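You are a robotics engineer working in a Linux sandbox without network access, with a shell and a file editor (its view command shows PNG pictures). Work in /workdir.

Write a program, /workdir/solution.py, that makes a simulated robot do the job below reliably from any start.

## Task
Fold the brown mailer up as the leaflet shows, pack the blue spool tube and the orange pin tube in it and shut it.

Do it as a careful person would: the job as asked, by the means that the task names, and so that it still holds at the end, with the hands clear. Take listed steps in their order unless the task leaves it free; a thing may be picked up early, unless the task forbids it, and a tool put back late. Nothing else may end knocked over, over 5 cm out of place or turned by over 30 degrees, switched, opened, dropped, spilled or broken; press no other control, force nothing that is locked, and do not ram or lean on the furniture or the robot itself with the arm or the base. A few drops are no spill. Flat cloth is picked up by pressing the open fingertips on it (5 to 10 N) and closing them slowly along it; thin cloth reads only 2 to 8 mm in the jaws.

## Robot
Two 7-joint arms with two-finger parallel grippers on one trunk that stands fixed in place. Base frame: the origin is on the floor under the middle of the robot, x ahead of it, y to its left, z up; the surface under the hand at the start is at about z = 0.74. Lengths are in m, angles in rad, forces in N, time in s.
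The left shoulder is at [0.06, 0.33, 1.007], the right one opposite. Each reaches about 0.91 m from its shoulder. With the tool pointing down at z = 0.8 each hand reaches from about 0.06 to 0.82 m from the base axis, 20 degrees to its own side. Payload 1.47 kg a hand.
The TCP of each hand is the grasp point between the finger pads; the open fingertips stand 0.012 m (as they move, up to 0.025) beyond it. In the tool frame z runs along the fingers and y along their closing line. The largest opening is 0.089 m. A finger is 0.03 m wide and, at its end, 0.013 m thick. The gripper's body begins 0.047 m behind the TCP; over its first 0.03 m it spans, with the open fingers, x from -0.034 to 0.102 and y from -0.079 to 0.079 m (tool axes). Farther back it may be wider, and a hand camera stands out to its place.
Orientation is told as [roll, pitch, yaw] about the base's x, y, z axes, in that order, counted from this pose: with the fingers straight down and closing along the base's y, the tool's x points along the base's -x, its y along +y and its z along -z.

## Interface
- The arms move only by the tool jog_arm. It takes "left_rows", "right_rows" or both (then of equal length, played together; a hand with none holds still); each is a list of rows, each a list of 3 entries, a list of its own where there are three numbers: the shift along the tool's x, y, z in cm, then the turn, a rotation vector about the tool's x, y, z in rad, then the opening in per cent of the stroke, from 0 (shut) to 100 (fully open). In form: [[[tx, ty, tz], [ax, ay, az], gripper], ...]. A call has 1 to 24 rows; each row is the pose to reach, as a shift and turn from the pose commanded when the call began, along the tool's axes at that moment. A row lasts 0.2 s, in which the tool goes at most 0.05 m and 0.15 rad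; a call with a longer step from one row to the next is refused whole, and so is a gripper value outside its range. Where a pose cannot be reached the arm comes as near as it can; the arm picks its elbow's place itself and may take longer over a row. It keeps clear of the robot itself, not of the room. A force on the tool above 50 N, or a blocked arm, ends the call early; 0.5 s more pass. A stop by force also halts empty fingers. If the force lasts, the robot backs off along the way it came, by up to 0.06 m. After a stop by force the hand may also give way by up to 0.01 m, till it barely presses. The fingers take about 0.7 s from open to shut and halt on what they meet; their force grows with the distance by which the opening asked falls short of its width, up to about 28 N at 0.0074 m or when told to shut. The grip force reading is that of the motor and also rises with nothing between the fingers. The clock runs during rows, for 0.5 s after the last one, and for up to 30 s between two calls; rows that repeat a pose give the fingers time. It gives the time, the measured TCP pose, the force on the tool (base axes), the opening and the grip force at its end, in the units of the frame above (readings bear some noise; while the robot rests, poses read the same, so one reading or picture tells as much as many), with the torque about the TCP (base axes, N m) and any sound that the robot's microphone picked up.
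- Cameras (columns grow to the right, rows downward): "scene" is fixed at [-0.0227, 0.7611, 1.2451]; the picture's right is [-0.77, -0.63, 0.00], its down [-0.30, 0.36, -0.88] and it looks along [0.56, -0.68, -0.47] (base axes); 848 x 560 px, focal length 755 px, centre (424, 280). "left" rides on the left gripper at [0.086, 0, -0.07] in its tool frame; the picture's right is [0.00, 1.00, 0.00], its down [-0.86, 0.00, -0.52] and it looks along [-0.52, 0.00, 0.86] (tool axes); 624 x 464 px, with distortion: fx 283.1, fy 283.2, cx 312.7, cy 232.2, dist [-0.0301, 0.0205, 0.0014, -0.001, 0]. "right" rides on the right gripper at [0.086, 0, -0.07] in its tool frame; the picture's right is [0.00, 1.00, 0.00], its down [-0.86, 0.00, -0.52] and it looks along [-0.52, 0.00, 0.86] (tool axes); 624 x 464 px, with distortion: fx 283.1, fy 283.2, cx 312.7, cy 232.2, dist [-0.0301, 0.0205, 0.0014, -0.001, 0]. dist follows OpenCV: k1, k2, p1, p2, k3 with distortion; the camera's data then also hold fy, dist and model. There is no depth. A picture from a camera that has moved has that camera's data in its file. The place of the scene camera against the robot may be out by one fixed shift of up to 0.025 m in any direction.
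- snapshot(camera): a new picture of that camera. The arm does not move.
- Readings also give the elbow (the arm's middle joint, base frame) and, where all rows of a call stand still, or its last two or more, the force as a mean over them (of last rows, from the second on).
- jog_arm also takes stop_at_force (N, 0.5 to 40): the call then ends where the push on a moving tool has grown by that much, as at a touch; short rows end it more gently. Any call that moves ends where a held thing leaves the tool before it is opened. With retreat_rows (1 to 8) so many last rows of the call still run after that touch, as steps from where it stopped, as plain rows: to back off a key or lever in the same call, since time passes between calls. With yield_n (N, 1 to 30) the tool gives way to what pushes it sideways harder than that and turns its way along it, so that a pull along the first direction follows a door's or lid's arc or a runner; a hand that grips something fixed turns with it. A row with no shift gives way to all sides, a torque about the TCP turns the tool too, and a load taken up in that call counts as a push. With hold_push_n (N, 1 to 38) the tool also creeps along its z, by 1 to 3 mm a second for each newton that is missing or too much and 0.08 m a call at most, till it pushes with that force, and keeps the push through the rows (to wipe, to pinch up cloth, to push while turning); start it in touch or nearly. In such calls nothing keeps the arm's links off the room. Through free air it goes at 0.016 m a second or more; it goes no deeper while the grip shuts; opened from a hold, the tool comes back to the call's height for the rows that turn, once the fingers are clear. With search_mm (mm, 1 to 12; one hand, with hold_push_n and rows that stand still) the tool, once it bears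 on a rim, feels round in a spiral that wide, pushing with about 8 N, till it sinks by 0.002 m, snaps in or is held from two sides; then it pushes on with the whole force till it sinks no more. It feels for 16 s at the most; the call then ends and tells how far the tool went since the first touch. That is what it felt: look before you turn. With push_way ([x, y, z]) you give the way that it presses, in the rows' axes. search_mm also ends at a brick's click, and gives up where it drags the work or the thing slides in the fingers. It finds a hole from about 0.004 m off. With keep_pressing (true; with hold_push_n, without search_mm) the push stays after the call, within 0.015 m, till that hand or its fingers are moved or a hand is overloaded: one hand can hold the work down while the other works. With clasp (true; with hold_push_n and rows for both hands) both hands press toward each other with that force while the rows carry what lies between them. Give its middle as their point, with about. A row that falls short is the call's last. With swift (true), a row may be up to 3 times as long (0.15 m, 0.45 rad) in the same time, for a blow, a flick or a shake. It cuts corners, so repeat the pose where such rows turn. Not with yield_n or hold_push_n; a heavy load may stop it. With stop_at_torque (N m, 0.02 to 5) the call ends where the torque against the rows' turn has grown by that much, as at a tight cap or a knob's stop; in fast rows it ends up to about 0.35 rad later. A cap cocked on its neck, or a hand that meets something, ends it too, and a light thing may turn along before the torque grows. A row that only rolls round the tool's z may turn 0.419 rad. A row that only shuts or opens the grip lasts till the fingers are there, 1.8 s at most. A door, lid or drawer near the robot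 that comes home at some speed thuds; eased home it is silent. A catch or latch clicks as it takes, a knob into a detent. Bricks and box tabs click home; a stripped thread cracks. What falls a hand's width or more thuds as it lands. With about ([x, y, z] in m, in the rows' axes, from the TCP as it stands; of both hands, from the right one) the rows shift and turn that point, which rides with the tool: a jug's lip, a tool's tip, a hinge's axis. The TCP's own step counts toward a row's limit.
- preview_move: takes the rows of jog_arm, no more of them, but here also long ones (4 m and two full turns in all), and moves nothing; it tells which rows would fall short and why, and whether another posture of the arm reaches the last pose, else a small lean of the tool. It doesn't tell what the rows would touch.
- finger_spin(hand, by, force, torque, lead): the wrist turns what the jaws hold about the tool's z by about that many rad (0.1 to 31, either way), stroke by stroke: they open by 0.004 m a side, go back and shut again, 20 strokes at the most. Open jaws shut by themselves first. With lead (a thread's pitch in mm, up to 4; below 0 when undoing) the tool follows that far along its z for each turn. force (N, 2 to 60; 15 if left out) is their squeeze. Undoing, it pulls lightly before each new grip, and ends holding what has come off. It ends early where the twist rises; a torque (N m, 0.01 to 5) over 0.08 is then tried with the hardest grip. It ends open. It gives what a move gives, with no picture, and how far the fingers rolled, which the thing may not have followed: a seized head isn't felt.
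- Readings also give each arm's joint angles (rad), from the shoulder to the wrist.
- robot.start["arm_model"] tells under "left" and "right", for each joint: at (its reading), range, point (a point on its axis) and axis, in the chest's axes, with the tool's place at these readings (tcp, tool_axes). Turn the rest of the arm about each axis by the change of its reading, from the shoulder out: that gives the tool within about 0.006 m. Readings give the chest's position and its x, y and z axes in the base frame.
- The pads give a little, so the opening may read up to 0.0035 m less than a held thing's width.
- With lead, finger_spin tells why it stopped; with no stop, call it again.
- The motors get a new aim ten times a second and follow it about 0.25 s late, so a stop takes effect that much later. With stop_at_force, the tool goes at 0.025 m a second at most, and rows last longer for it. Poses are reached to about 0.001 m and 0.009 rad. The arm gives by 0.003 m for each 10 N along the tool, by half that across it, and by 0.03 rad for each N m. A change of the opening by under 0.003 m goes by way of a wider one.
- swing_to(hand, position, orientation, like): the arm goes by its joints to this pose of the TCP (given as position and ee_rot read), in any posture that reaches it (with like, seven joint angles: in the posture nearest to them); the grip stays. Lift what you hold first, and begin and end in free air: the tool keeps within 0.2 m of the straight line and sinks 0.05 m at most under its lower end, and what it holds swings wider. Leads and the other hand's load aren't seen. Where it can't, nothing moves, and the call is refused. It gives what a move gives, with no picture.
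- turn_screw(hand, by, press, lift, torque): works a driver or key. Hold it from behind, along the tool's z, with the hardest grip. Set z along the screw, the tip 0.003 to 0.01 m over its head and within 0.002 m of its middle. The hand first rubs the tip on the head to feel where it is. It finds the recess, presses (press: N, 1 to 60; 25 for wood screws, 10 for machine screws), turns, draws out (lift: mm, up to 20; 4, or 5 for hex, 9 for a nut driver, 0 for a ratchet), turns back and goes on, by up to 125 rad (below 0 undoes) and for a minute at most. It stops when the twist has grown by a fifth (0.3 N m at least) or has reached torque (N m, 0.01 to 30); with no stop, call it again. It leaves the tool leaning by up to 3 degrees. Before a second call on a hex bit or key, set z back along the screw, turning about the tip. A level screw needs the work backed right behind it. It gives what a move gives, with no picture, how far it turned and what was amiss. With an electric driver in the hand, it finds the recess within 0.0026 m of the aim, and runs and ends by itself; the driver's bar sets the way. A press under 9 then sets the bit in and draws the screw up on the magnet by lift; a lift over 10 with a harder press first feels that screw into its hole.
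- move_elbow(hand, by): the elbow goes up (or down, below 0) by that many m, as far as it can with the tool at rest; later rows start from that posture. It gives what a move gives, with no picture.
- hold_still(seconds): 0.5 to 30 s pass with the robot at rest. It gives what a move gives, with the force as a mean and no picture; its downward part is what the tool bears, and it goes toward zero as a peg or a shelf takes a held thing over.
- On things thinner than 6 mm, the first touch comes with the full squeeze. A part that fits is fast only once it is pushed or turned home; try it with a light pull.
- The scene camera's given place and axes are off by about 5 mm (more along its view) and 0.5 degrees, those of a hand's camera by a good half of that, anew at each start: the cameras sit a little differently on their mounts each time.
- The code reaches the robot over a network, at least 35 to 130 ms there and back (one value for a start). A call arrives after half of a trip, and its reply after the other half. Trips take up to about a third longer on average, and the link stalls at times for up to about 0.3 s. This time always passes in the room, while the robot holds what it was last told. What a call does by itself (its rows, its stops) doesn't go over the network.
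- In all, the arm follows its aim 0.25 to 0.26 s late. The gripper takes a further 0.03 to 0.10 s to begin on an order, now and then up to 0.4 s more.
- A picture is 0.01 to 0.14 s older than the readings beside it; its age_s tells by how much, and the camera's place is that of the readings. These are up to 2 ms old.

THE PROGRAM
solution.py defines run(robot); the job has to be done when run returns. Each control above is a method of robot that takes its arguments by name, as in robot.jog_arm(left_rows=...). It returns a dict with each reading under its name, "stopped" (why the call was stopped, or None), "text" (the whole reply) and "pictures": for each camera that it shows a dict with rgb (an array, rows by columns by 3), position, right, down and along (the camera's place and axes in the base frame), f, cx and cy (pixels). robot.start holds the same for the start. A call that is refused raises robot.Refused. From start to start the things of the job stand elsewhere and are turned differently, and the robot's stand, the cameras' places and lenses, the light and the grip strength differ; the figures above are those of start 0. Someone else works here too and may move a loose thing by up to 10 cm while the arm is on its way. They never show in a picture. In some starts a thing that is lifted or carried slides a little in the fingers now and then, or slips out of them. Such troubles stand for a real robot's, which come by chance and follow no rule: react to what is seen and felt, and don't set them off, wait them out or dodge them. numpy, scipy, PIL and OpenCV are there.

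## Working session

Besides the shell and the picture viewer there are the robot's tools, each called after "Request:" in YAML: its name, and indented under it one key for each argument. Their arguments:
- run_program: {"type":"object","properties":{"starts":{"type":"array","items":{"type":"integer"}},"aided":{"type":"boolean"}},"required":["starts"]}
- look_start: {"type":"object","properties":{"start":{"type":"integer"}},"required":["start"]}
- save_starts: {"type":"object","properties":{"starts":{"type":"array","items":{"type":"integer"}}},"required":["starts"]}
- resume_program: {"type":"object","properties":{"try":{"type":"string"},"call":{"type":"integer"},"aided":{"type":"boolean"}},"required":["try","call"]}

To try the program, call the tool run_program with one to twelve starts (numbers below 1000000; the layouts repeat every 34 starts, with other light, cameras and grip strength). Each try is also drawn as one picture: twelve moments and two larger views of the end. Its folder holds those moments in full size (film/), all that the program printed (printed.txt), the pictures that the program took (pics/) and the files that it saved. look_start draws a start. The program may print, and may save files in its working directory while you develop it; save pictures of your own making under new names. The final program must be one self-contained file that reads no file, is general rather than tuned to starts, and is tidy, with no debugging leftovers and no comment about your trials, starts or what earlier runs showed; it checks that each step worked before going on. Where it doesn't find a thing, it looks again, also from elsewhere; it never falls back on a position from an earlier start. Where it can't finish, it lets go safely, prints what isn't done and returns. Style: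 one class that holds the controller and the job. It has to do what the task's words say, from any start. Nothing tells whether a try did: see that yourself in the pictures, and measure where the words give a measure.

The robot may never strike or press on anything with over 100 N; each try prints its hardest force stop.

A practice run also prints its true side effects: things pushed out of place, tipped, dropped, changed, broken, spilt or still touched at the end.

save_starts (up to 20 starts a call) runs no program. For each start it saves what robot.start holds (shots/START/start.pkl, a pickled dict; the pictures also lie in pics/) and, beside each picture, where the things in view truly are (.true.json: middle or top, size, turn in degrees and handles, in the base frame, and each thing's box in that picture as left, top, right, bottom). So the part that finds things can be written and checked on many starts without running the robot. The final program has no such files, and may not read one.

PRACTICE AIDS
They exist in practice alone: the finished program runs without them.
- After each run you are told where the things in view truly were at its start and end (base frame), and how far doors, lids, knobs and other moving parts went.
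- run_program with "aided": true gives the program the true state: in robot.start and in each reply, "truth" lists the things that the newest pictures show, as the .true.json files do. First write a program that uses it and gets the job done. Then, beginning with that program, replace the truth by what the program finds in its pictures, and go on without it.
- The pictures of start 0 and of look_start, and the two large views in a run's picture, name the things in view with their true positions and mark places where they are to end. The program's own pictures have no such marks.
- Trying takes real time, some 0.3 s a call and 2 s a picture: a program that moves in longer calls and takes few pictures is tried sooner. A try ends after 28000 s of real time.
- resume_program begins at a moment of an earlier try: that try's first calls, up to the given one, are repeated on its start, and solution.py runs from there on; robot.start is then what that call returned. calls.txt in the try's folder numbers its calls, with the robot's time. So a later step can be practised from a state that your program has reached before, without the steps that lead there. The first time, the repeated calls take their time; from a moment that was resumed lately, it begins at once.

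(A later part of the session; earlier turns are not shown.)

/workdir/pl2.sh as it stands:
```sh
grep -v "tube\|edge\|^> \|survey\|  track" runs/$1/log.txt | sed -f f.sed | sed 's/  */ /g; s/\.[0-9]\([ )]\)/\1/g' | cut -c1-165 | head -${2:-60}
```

Request:
run_program:
  starts: [0,14,22]
  aided: true

```text
start 0: the program ran to its end; ended at 201 s after 128 calls; force stops 1, the hardest at 50 N; side effects: none; picture: runs/069_start0/film.png
truly, at the start (base frame, m): brown mailer middle [0.44, 0.126, 0.742], turned -102.0 degrees; blue spool tube middle [0.382, 0.394, 0.753], turned 134.0 degrees; brown mailer inside top [0.444, 0.125, 0.743], turned -102.0 degrees; orange pin tube middle [0.481, -0.125, 0.753], turned 177.0 degrees; brown mailer left inner wall middle [0.478, 0.305, 0.742], turned to 0.1 degrees (shut 90.0, open 0.0); brown mailer left wall top middle [0.471, 0.273, 0.742], turned to -0.2 degrees (shut 90.0, open 0.0); brown mailer right inner wall middle [0.403, -0.053, 0.742], turned to 0.1 degrees (shut 90.0, open 0.0); brown mailer left outer wall middle [0.464, 0.241, 0.742], turned to -0.4 degrees (shut 90.0, open 0.0); brown mailer right wall top middle [0.409, -0.022, 0.742], turned to 0.1 degrees (shut 90.0, open 0.0); brown mailer right back ear middle [0.496, 0.004, 0.742], turned to 0.8 degrees (shut 90.0, open 0.0); brown mailer right outer wall middle [0.416, 0.01, 0.741], turned to 0.4 degrees (shut 90.0, open 0.0); brown mailer left front ear middle [0.384, 0.247, 0.742], turned to -0.0 degrees (shut 90.0, open 0.0); brown mailer left back ear middle [0.54, 0.215, 0.742], turned to -0.0 degrees (shut 90.0, open 0.0); brown mailer right lid wing middle [0.577, -0.004, 0.742], turned to 0.5 degrees (shut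 90.0, open 0.0); brown mailer right front ear middle [0.34, 0.037, 0.742], turned to 0.6 degrees (shut 90.0, open 0.0); brown mailer back wall middle [0.52, 0.109, 0.742], turned to -0.0 degrees (shut 90.0, open 0.0)
truly, at the end (base frame, m): brown mailer middle [0.406, 0.385, 0.741], turned -113.0 degrees; blue spool tube middle [0.389, 0.582, 0.753], turned -153.0 degrees; brown mailer inside top [0.409, 0.383, 0.743], turned -113.0 degrees; orange pin tube middle [0.481, -0.345, 0.753], turned -180.0 degrees; brown mailer right back ear middle [0.438, 0.255, 0.742], turned to 0.7 degrees (shut 90.0, open 0.0); brown mailer right lid wing middle [0.516, 0.232, 0.743], turned to 1.0 degrees (shut 90.0, open 0.0); leaflet middle [0.669, 0.219, 0.873], turned -112.0 degrees; brown mailer back wall middle [0.481, 0.353, 0.742], turned to 0.2 degrees (shut 90.0, open 0.0); brown mailer lid middle [0.554, 0.323, 0.743], turned to 0.9 degrees (shut 90.0, open 0.0); brown mailer right outer wall middle [0.36, 0.276, 0.741], turned to 0.1 degrees (shut 90.0, open 0.0); brown mailer right wall top middle [0.348, 0.245, 0.741], turned to -0.1 degrees (shut 90.0, open 0.0); brown mailer tuck flap middle [0.624, 0.294, 0.744], turned to 0.2 degrees (shut 90.0, open 0.0); brown mailer right inner wall middle [0.335, 0.216, 0.742], turned to 0.2 degrees (shut 90.0, open 0.0); brown mailer left lid wing middle [0.592, 0.414, 0.742], turned to -1.1 degrees (shut 90.0, open 0.0); brown mailer left back ear middle [0.521, 0.453, 0.742], turned to -0.0 degrees (shut 90.0, open 0.0); brown mailer right front ear middle [0.291, 0.316, 0.742], turned to 0.5 degrees (shut 90.0, open 0.0)
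truly, parts that move: brown mailer left inner wall turns from 90 (shut) to 0 (open) degrees: 0.1 at the start, 0.1 to 0.3 on the way, 0.2 at the end; brown mailer left wall top turns from 90 (shut) to 0 (open) degrees: -0.2 at the start, -0.3 to 0.1 on the way, -0.1 at the end; brown mailer right inner wall turns from 90 (shut) to 0 (open) degrees: 0.1 at the start, -0.3 to 0.6 on the way, 0.2 at the end; brown mailer left outer wall turns from 90 (shut) to 0 (open) degrees: -0.4 at the start, -0.6 to 0.1 on the way, -0 at the end; brown mailer right wall top turns from 90 (shut) to 0 (open) degrees: 0.1 at the start, -0.1 to 1.4 on the way, -0.1 at the end; brown mailer right back ear turns from 90 (shut) to 0 (open) degrees: 0.8 at the start, 0.7 to 1.2 on the way, 0.7 at the end; brown mailer right outer wall turns from 90 (shut) to 0 (open) degrees: 0.4 at the start, -0.2 to 2.1 on the way, 0.1 at the end; brown mailer left front ear turns from 90 (shut) to 0 (open) degrees: -0 at the start, -0 to 0.1 on the way, 0 at the end

start 14: the program ran to its end; ended at 324 s after 281 calls; force stops 0; side effects: none; picture: runs/069_start14/film.png
truly, at the start (base frame, m): brown mailer middle [0.492, -0.027, 0.742], turned -88.0 degrees; blue spool tube middle [0.482, 0.264, 0.753], turned 66.0 degrees; brown mailer inside top [0.496, -0.027, 0.744], turned -88.0 degrees; orange pin tube middle [0.416, -0.441, 0.753], turned 117.0 degrees; brown mailer left inner wall middle [0.485, 0.155, 0.742], turned to 0.1 degrees (shut 90.0, open 0.0); brown mailer left wall top middle [0.487, 0.123, 0.742], turned to 0.1 degrees (shut 90.0, open 0.0); brown mailer left front ear middle [0.409, 0.077, 0.742], turned to 1.2 degrees (shut 90.0, open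 0.0); brown mailer left outer wall middle [0.488, 0.09, 0.742], turned to 0.8 degrees (shut 90.0, open 0.0); brown mailer left back ear middle [0.568, 0.083, 0.742], turned to 0.6 degrees (shut 90.0, open 0.0); brown mailer front wall middle [0.412, -0.031, 0.742], turned to -0.0 degrees (shut 90.0, open 0.0); brown mailer left lid wing middle [0.649, 0.077, 0.742], turned to 0.6 degrees (shut 90.0, open 0.0); brown mailer back wall middle [0.574, -0.024, 0.742], turned to -0.0 degrees (shut 90.0, open 0.0); brown mailer right front ear middle [0.417, -0.138, 0.743], turned to -0.0 degrees (shut 90.0, open 0.0); brown mailer right inner wall middle [0.5, -0.21, 0.744], turned to -0.0 degrees (shut 90.0, open 0.0); brown mailer right wall top middle [0.498, -0.178, 0.743], turned to -0.1 degrees (shut 90.0, open 0.0); brown mailer right outer wall middle [0.497, -0.145, 0.743], turned to -0.4 degrees (shut 90.0, open 0.0)
truly, at the end (base frame, m): brown mailer middle [0.45, 0.541, 0.742], turned -117.0 degrees; blue spool tube middle [0.366, 0.653, 0.753], turned -118.0 degrees; brown mailer inside top [0.454, 0.539, 0.744], turned -117.0 degrees; orange pin tube middle [0.416, -0.441, 0.753], turned 117.0 degrees; brown mailer right inner wall middle [0.369, 0.381, 0.767], turned to 1.0 degrees (shut 90.0, open 0.0); brown mailer right lid wing middle [0.549, 0.381, 0.743], turned to -0.0 degrees (shut 90.0, open 0.0); brown mailer right back ear middle [0.473, 0.409, 0.743], turned to -0.0 degrees (shut 90.0, open 0.0); brown mailer right wall top middle [0.383, 0.408, 0.758], turned to 0.7 degrees (shut 90.0, open 0.0); brown mailer right outer wall middle [0.397, 0.436, 0.75], turned to 14.2 degrees (shut 90.0, open 0.0); brown mailer lid middle [0.593, 0.469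, 0.743], turned to -0.6 degrees (shut 90.0, open 0.0); brown mailer back wall middle [0.522, 0.504, 0.742], turned to 0.7 degrees (shut 90.0, open 0.0); brown mailer tuck flap middle [0.661, 0.435, 0.743], turned to 0.7 degrees (shut 90.0, open 0.0); brown mailer right front ear middle [0.331, 0.481, 0.743], turned to -0.0 degrees (shut 90.0, open 0.0); leaflet middle [0.796, 0.378, 0.873], turned -82.0 degrees; brown mailer front wall middle [0.378, 0.577, 0.743], turned to 1.1 degrees (shut 90.0, open 0.0); brown mailer left lid wing middle [0.638, 0.557, 0.742], turned to 0.5 degrees (shut 90.0, open 0.0)
truly, parts that move: brown mailer left inner wall turns from 90 (shut) to 0 (open) degrees: 0.1 at the start, 0.1 to 0.1 on the way, 0.1 at the end; brown mailer left wall top turns from 90 (shut) to 0 (open) degrees: 0.1 at the start, 0.1 to 0.1 on the way, 0.1 at the end; brown mailer left front ear turns from 90 (shut) to 0 (open) degrees: 1.2 at the start, 1.2 to 1.2 on the way, 1.2 at the end; brown mailer left outer wall turns from 90 (shut) to 0 (open) degrees: 0.8 at the start, 0.4 to 0.8 on the way, 0.4 at the end; brown mailer left back ear turns from 90 (shut) to 0 (open) degrees: 0.6 at the start, 0.5 to 0.6 on the way, 0.6 at the end; brown mailer front wall turns from 90 (shut) to 0 (open) degrees: -0 at the start, -0 to 3.4 on the way, 1.1 at the end; brown mailer left lid wing turns from 90 (shut) to 0 (open) degrees: 0.6 at the start, -3 to 0.6 on the way, 0.5 at the end; brown mailer back wall turns from 90 (shut) to 0 (open) degrees: -0 at the start, -11.8 to 0.7 on the way, 0.7 at the end
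CRASH 6, in run
    EXTRA(job) if EXTRA else job.run()
    ~~~~~^^^^^
  File "solution.py", line 1914, in EXTRA
    s.survey(); _leaf(s, "after")
    ~~~~~~~~^^
  File "solution.py", line 886, in survey
    raise Unfinished("no flat blank is to be seen")
<run_path>.Unfinished: no flat blank is to be seen

start 22: the program ran to its end; ended at 287 s after 193 calls; force stops 1, the hardest at 50 N; side effects: none; picture: runs/069_start22/film.png
truly, at the start (base frame, m): brown mailer middle [0.474, 0.183, 0.742], turned -119.0 degrees; blue spool tube middle [0.413, 0.409, 0.753], turned -59.0 degrees; brown mailer inside top [0.477, 0.181, 0.744], turned -119.0 degrees; orange pin tube middle [0.483, -0.335, 0.753], turned -20.0 degrees; brown mailer right back ear middle [0.491, 0.051, 0.742], turned to 0.9 degrees (shut 90.0, open 0.0); brown mailer right lid wing middle [0.566, 0.019, 0.742], turned to 0.6 degrees (shut 90.0, open 0.0); brown mailer right inner wall middle [0.385, 0.023, 0.742], turned to 0.1 degrees (shut 90.0, open 0.0); brown mailer right wall top middle [0.4, 0.051, 0.742], turned to 0.1 degrees (shut 90.0, open 0.0); brown mailer right outer wall middle [0.416, 0.08, 0.742], turned to 0.7 degrees (shut 90.0, open 0.0); brown mailer back wall middle [0.545, 0.144, 0.742], turned to -0.0 degrees (shut 90.0, open 0.0); brown mailer lid middle [0.614, 0.105, 0.743], turned to 0.2 degrees (shut 90.0, open 0.0); brown mailer right front ear middle [0.352, 0.128, 0.742], turned to 0.8 degrees (shut 90.0, open 0.0); brown mailer tuck flap middle [0.68, 0.069, 0.744], turned to 1.7 degrees (shut 90.0, open 0.0); brown mailer front wall middle [0.403, 0.222, 0.742], turned to -0.0 degrees (shut 90.0, open 0.0); leaflet middle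 [0.782, 0.045, 0.873], turned -101.0 degrees; brown mailer left front ear middle [0.456, 0.316, 0.743], turned to -0.0 degrees (shut 90.0, open 0.0)
truly, at the end (base frame, m): brown mailer middle [0.527, 0.535, 0.743], turned -144.0 degrees; blue spool tube middle [0.398, 0.624, 0.753], turned 32.0 degrees; brown mailer inside top [0.529, 0.531, 0.744], turned -144.0 degrees; orange pin tube middle [0.48, -0.346, 0.753], turned 0.0 degrees; leaflet middle [0.757, 0.244, 0.873], turned -111.0 degrees; brown mailer right lid wing middle [0.541, 0.347, 0.742], turned to 0.9 degrees (shut 90.0, open 0.0); brown mailer tuck flap middle [0.665, 0.343, 0.743], turned to 1.3 degrees (shut 90.0, open 0.0); brown mailer lid middle [0.621, 0.405, 0.743], turned to 0.1 degrees (shut 90.0, open 0.0); brown mailer right back ear middle [0.486, 0.407, 0.742], turned to 1.0 degrees (shut 90.0, open 0.0); brown mailer back wall middle [0.574, 0.469, 0.743], turned to -0.1 degrees (shut 90.0, open 0.0); brown mailer left lid wing middle [0.701, 0.462, 0.743], turned to -1.7 degrees (shut 90.0, open 0.0); brown mailer right outer wall middle [0.431, 0.465, 0.742], turned to 0.8 degrees (shut 90.0, open 0.0); brown mailer right wall top middle [0.404, 0.446, 0.742], turned to 0.1 degrees (shut 90.0, open 0.0); brown mailer right inner wall middle [0.378, 0.427, 0.742], turned to 0.1 degrees (shut 90.0, open 0.0); brown mailer left back ear middle [0.66, 0.533, 0.744], turned to 0.1 degrees (shut 90.0, open 0.0); brown mailer right front ear middle [0.393, 0.536, 0.742], turned to 1.0 degrees (shut 90.0, open 0.0)
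truly, parts that move: brown mailer right back ear turns from 90 (shut) to 0 (open) degrees: 0.9 at the start, 0.7 to 1.3 on the way, 1 at the end; brown mailer right lid wing turns from 90 (shut) to 0 (open) degrees: 0.6 at the start, 0.6 to 1.4 on the way, 0.9 at the end; brown mailer right inner wall turns from 90 (shut) to 0 (open) degrees: 0.1 at the start, -0.1 to 0.6 on the way, 0.1 at the end; brown mailer right wall top turns from 90 (shut) to 0 (open) degrees: 0.1 at the start, -0.3 to 0.6 on the way, 0.1 at the end; brown mailer right outer wall turns from 90 (shut) to 0 (open) degrees: 0.7 at the start, -0.2 to 1.3 on the way, 0.8 at the end; brown mailer back wall turns from 90 (shut) to 0 (open) degrees: -0 at the start, -0.4 to 0.4 on the way, -0.1 at the end; brown mailer lid turns from 90 (shut) to 0 (open) degrees: 0.2 at the start, -0.2 to 1 on the way, 0.1 at the end; brown mailer right front ear turns from 90 (shut) to 0 (open) degrees: 0.8 at the start, 0.4 to 1.2 on the way, 1 at the end
CRASH 6, in run
    EXTRA(job) if EXTRA else job.run()
    ~~~~~^^^^^
  File "solution.py", line 1914, in EXTRA
    s.survey(); _leaf(s, "after")
    ~~~~~~~~^^
  File "solution.py", line 886, in survey
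    raise Unfinished("no flat blank is to be seen")
<run_path>.Unfinished: no flat blank is to be seen
```

```bash
cd /workdir; for s in 0 14 22; do echo "## $s"; sh pl2.sh 069_start$s 42; done
```

```text
## 0
 no leaflet
PRY (1, np.float64(250.7940358038215)) sunk 46
 t101 a0 B (-152 449 -13) L (-44 759 -3) rel 10 fl 49 30 wg -13 lF(4 5 15) (109 -21 3) rF(-0 -3 6) (217 257 25)
 t131 after B (-126 453 -6) L (-44 759 -3) rel 3 fl 51 45 wg -21 old lF(0 0 -0) (-146 12 220) rF(-1 1 -0) (153 43 220)
PRY (1, np.float64(268.80052815346517)) sunk 45
 t149 a0 B (-240 436 -33) L (-55 753 0) rel 33 fl 29 -31 wg 6 lF(2 11 9) (164 65 1) rF(1 -4 3) (163 364 26)
 t154 a33 B (-274 442 -35) L (-76 758 -1) rel 34 fl 25 -36 wg 3 lF(5 13 15) (162 63 1) rF(2 -8 9) (163 375 25)
 t159 a34 B (-297 445 -37) L (-94 762 -1) rel 36 fl 20 -44 wg 2 lF(5 12 15) (162 65 1) rF(1 -5 3) (159 385 21)
 t164 a35 B (-327 440 -36) L (-126 760 0) rel 36 fl 21 -44 wg 3 lF(7 10 17) (162 63 1) rF(1 -3 1) (174 398 24)
 t169 a36 B (-368 436 -37) L (-166 758 1) rel 38 fl 18 -49 wg 4 lF(5 9 14) (158 65 1) rF(2 -3 4) (184 419 24)
 175 draw_out:1078 lF(-0 -0 0) g0 rF(0 -1 -0) g0 row 2 (left hand): 50 N 
 SETBACK row 2 (left hand): the force on the tool passed i
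 t201 after B (-385 406 -23) L (-219 669 -22) rel 1 fl 53 51 wg -21 lF(0 -0 0) (77 113 220) rF(-0 0 1) (353 230 219)
FREE
== end t=201 real=373
## 14
 no leaflet
 34 pick:1196 lF(1 -0 0) g17 rF(-0 0 1) g0 row 4 (left hand): LEFT
 34 pick:1196 lF(0 -0 -1) g17 rF(1 1 -1) g0 row 1 (left hand): LEFT
PRY (1, np.float64(275.1705420293234)) sunk 22
 t100 a0 B (31 494 3) L (71 829 4) rel 1 fl 28 26 wg -47 lF(0 5 8) (163 67 2) rF(-0 -2 1) (201 230 24)
 t107 a8 B (23 492 2) L (67 826 3) rel 1 fl 28 26 wg -47 lF(10 13 14) (162 64 2) rF(-4 -12 4) (202 235 25)
 t113 a9 B (1 498 -1) L (61 831 1) rel 2 fl 28 25 wg -45 lF(12 22 12) (160 64 2) rF(-6 -22 8) (204 239 24)
 t126 a10 B (-19 497 -3) L (52 831 1) rel 4 fl 29 21 wg -42 lF(11 22 14) (161 63 1) rF(-1 -18 9) (207 248 24)
 t134 a12 B (-40 496 -5) L (41 831 1) rel 6 fl 29 18 wg -39 lF(12 22 15) (161 64 1) rF(-2 -20 11) (207 256 25)
 t143 a13 B (-61 495 -7) L (27 830 1) rel 8 fl 30 15 wg -35 lF(12 23 17) (161 64 1) rF(-1 -18 10) (206 265 24)
 t150 a14 B (-83 495 -9) L (13 830 1) rel 10 fl 31 12 wg -31 lF(11 22 15) (160 65 1) rF(2 -21 13) (204 272 24)
 t155 a15 B (-104 495 -10) L (-2 829 1) rel 11 fl 32 11 wg -28 lF(12 22 15) (161 64 1) rF(-2 -18 13) (206 276 24)
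 t161 a15 B (-126 494 -11) L (-18 829 1) rel 12 fl 31 8 wg -28 lF(9 21 16) (161 64 1) rF(1 -18 14) (207 281 24)
 t166 a16 B (-150 493 -12) L (-36 827 0) rel 12 fl 30 7 wg -29 lF(10 21 13) (162 63 1) rF(-0 -18 12) (208 285 24)
 t171 a17 B (-169 491 -13) L (-52 826 1) rel 14 fl 31 5 wg -25 lF(10 21 17) (161 63 2) rF(1 -19 13) (206 291 24)
 t177 a18 B (-195 488 -15) L (-73 824 1) rel 16 fl 30 -1 wg -23 lF(8 23 16) (161 65 1) rF(2 -17 14) (201 302 24)
 t181 a20 B (-220 487 -16) L (-90 822 1) rel 17 fl 30 -2 wg -21 lF(10 21 16) (161 62 1) rF(2 -18 14) (204 307 24)
 t186 a21 B (-243 487 -18) L (-106 821 1) rel 19 fl 31 -5 wg -17 lF(7 22 12) (161 63 1) rF(3 -18 15) (200 316 25)
 t192 a23 B (-267 482 -19) L (-127 818 3) rel 22 fl 32 -9 wg -11 lF(5 19 18) (161 63 1) rF(4 -12 14) (197 326 24)
 t197 a24 B (-295 481 -21) L (-145 816 3) rel 24 fl 32 -13 wg -8 lF(8 17 17) (161 62 1) rF(1 -12 13) (195 334 24)
 t202 a26 B (-317 480 -23) L (-161 815 3) rel 26 fl 30 -19 wg -6 lF(8 18 19) (161 64 1) rF(3 -13 15) (190 345 24)
 t207 a27 B (-339 478 -24) L (-177 812 3) rel 27 fl 30 -20 wg -4 lF(7 15 12) (161 63 1) rF(3 -11 16) (189 351 24)
 t211 a28 B (-358 477 -26) L (-193 811 4) rel 30 fl 29 -26 wg 0 lF(5 15 16) (160 65 1) rF(3 -8 14) (180 359 24)
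 t216 a30 B (-382 476 -27) L (-210 809 4) rel 31 fl 29 -27 wg 2 lF(7 14 17) (160 64 1) rF(3 -9 13) (180 366 24)
 t221 a31 B (-402 475 -28) L (-226 808 4) rel 32 fl 28 -30 wg 3 lF(6 14 15) (161 64 1) rF(4 -9 12) (177 371 24)
 t227 a32 B (-426 471 -28) L (-250 805 5) rel 33 fl 29 -31 wg 5 lF(8 15 16) (161 64 1) rF(1 -7 10) (178 373 23)
 t232 a32 B (-450 473 -29) L (-270 805 4) rel 33 fl 28 -32 wg 4 lF(7 17 14) (161 63 1) rF(3 -11 10) (177 375 23)
 t236 a32 B (-469 473 -29) L (-287 805 4) rel 33 fl 28 -32 wg 4 lF(7 16 15) (161 62 1) rF(2 -10 8) (180 377 23)
 t242 a33 B (-492 470 -29) L (-310 804 4) rel 33 fl 26 -34 wg 2 lF(8 15 16) (161 63 1) rF(2 -8 6) (180 381 24)
 t246 a33 B (-513 470 -30) L (-328 802 4) rel 34 fl 26 -35 wg 5 lF(8 15 17) (160 63 1) rF(2 -9 8) (177 384 25)
 t250 a34 B (-533 470 -31) L (-345 802 4) rel 35 fl 25 -39 wg 5 lF(7 15 14) (161 64 1) rF(2 -9 10) (174 388 25)
 t255 a34 B (-551 468 -31) L (-363 801 4) rel 35 fl 24 -40 wg 4 lF(7 16 15) (160 64 1) rF(3 -10 10) (174 389 25)
 258 draw_out:1078 lF(12 10 16) g0 rF(0 -10 11) g0 right hand out of reach, approached as far as the arm can: row 1 (row 1: the arm is stretched; short by 0.006 m an
 SETBACK out of reach
Traceback (most recent call last):
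 File "solution.py", line 1886, in run
 EXTRA(job) if EXTRA else job.run()
 ~~~~~^^^^^
 File "solution.py", line 1914, in EXTRA
 raise Unfinished("no flat blank is to be seen")
<run_path>.Unfinished: no flat blank is to be seen
## 22
 t16 start B (-183 482 -30) L (-45 782 -11) rel 19 fl 41 5 wg -6 old lF(0 0 -0) (-74 -45 220) rF(-1 -0 -1) (185 104 219)
PRY (1, np.float64(177.73338445308477)) sunk 47
 88 pry:1041 lF(0 1 -0) g0 rF(-0 2 -0) g0 left hand out of reach, approached as far as the arm can: row 3 (row 3: the arm would meet the other arm; short by 0.025 m 
 SETBACK out of reach
 89 back_off:696 lF(1 -0 -0) g0 rF(-1 -0 0) g0 left hand out of reach, approached as far as the arm can: row 3 (row 3: the arm would meet the other arm; short by 0.0
 90 back_off:696 lF(0 -0 0) g0 rF(-0 -1 0) g0 left hand out of reach, approached as far as the arm can: row 3 (row 3: the arm would meet the other arm; short by 0.01
 91 back_off:696 lF(1 0 0) g0 rF(0 1 0) g0 left hand out of reach, approached as far as the arm can: row 3 (row 3: the arm would meet the other arm; short by 0.012 m
 t114 after B (-115 486 -12) L (-50 785 -12) rel 0 fl 53 53 wg -23 old lF(1 -1 -0) (-149 -32 220) rF(-1 -1 0) (145 31 220)
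PRY (1, np.float64(206.8714053799335)) sunk 47
 132 pry:1046 lF(-0 1 5) g0 rF(-1 -0 1) g0 row 8 (left hand): 50 N 
 SETBACK row 8 (left hand): the force on the tool passed i
 t157 after B (-171 479 -11) L (-49 785 -12) rel -1 fl 33 35 wg -40 old lF(0 -0 1) (-98 -18 220) rF(0 0 0) (197 39 220)
PRY (1, np.float64(241.80359630703637)) sunk 45
 t172 a0 B (-285 475 -38) L (-71 774 -6) rel 32 fl 28 -30 wg 3 lF(1 9 11) (166 64 1) rF(1 -2 2) (165 364 26)
 t175 a31 B (-308 482 -40) L (-86 778 -6) rel 34 fl 27 -35 wg 5 lF(5 12 16) (163 64 1) rF(1 -7 5) (163 371 25)
 t180 a33 B (-344 494 -43) L (-109 787 -7) rel 36 fl 21 -43 wg 3 lF(5 15 14) (164 65 1) rF(1 -9 4) (160 387 24)
 t185 a35 B (-372 498 -43) L (-135 793 -6) rel 37 fl 21 -46 wg 5 lF(5 12 16) (165 62 1) rF(1 -5 2) (172 400 22)
 t190 a37 B (-411 497 -43) L (-176 797 -5) rel 38 fl 17 -50 wg 3 lF(6 9 18) (163 63 1) rF(3 -4 6) (185 422 24)
 t196 a37 B (-465 501 -46) L (-212 780 -10) rel 36 fl 22 -43 wg 4 lF(7 4 16) (158 64 1) rF(0 -0 0) (187 461 24)
 t199 a41 B (-483 510 -48) L (-217 777 -13) rel 35 fl 23 -40 wg 3 lF(4 4 14) (159 63 1) rF(-0 -0 0) (184 470 23)
 t202 a43 B (-497 517 -51) L (-222 774 -15) rel 36 fl 21 -43 wg 3 lF(4 6 15) (159 65 1) rF(1 0 1) (167 480 24)
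 t204 a44 B (-509 519 -52) L (-227 768 -17) rel 35 fl 22 -41 wg 2 lF(4 6 12) (158 64 1) rF(-0 -1 -0) (161 486 24)
 t207 a46 B (-519 523 -54) L (-230 764 -18) rel 36 fl 22 -42 wg 4 lF(5 6 15) (159 65 1) rF(0 0 1) (148 491 24)
 t209 a48 B (-528 527 -55) L (-234 761 -19) rel 36 fl 24 -41 wg 6 lF(6 8 18) (159 64 1) rF(-1 -1 0) (142 494 23)
 t212 a49 B (-537 529 -56) L (-238 756 -21) rel 35 fl 24 -40 wg 4 lF(4 6 14) (159 63 1) rF(1 -0 -1) (135 496 25)
 t214 a50 B (-546 532 -57) L (-242 753 -22) rel 35 fl 24 -39 wg 4 lF(4 7 17) (159 63 1) rF(1 0 0) (128 497 24)
 t216 a51 B (-554 535 -59) L (-246 749 -23) rel 36 fl 23 -41 wg 5 lF(5 8 16) (159 66 1) rF(0 0 -0) (112 501 24)
 t218 a52 B (-561 538 -60) L (-249 746 -24) rel 36 fl 24 -41 wg 6 lF(4 8 16) (159 65 1) rF(-0 -0 -0) (106 501 24)
Traceback (most recent call last):
 File "solution.py", line 1886, in run
 EXTRA(job) if EXTRA else job.run()
 ~~~~~^^^^^
 File "solution.py", line 1914, in EXTRA
 raise Unfinished("no flat blank is to be seen")
<run_path>.Unfinished: no flat blank is to be seen

== end t=286 real=522
```

```bash
cd /workdir && ls && wc -l src/* src_058/* src_067/* && cat mk2.py
```

```text
__pycache__
a.pkl
avg.npy
b.pkl
build.py
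calls.py
col.pkl
core0.py
core1.py
dev.py
dry.py
dry2.py
e1.py
e10.py
e2.py
e3.py
e4.py
e5.py
e6.py
e7.py
e8.py
e9.py
ed.py
f.sed
flatfit.pkl
geo.py
j.py
kin.py
lg.sh
mk.py
mk2.py
mont.py
opt.py
pics
pl.sh
pl2.sh
rect.py
rp.py
runs
shots
sl.sh
solution.py
src
src_044
src_049
src_054
src_058
src_063
src_066
src_067
start0
steps.py
steps_v1.py
t1.py
t10.py
t11.py
t12.py
t13.py
t14.py
t15.py
t16.py
t17.py
t18.py
t19.py
t2.py
t20.py
t21.py
t22.py
t23.py
t24.py
t25.py
t26.py
t27.py
t28.py
t29.py
t3.py
t30.py
t31.py
t32.py
t33.py
t34.py
t35.py
t4.py
t5.py
t6.py
t7.py
t8.py
t9.py
tr.py
view
vt.py
x1.py
x2.py
x3.py
x4.py
x5.py
x6.py
x7.py
x8.py
   239 src/a_head.py
    85 src/b_model.py
   186 src/c2_ctl.py
   212 src/c_pics.py
   144 src/d_vis.py
   460 src/e_lay.py
   449 src/f_fold.py
   236 src_058/a_head.py
    85 src_058/b_model.py
   186 src_058/c2_ctl.py
   212 src_058/c_pics.py
   144 src_058/d_vis.py
   367 src_058/e_lay.py
   449 src_058/f_fold.py
   239 src_067/a_head.py
    85 src_067/b_model.py
   186 src_067/c2_ctl.py
   212 src_067/c_pics.py
   144 src_067/d_vis.py
   447 src_067/e_lay.py
   449 src_067/f_fold.py
  5216 total
"""mk2.py [last=N] [tries=N] [loud=N] [from=RUN:T] [extra=file] | final : build solution.py"""
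import sys,os,pickle,zlib,base64,build
o=dict(a.split('=') for a in sys.argv[1:] if '=' in a);src=build.source()
def records(run):
    with open(f'runs/{run}/rec.pkl','rb') as f:
        while True:
            try:yield pickle.load(f)
            except EOFError:return
if __name__=='__main__':
    if 'final' in sys.argv: open('solution.py','w').write(src);sys.exit()
    res=None
    if 'from' in o:
        run,t=o['from'].split(':');S=[r for r in records(run) if r['kind']=='state' and r['t']<=float(t)+.6][-1]
        calls=[l.split() for l in open(f'runs/{run}/calls.txt')];c=[x for x in calls if x[0].isdigit() and float(x[1])<=S['t']+.051][-1]
        print('resume',run,'t',S['t'],'stage',S['stage'],'call',c);res=base64.b64encode(zlib.compress(pickle.dumps(S))).decode()
    tail=f"\nDEV_LINE={src.count(chr(10))+1};LAST={o.get('last',99)};TRIES={o.get('tries',3)};LOUD={o.get('loud',24)};WATCH={o.get('watch','').split(',')};EXTRA=None\nRESUME={res!r}\n"
    open('solution.py','w').write(src+tail+open('dev.py').read()+(open(o['extra']).read() if 'extra' in o else ''))
```

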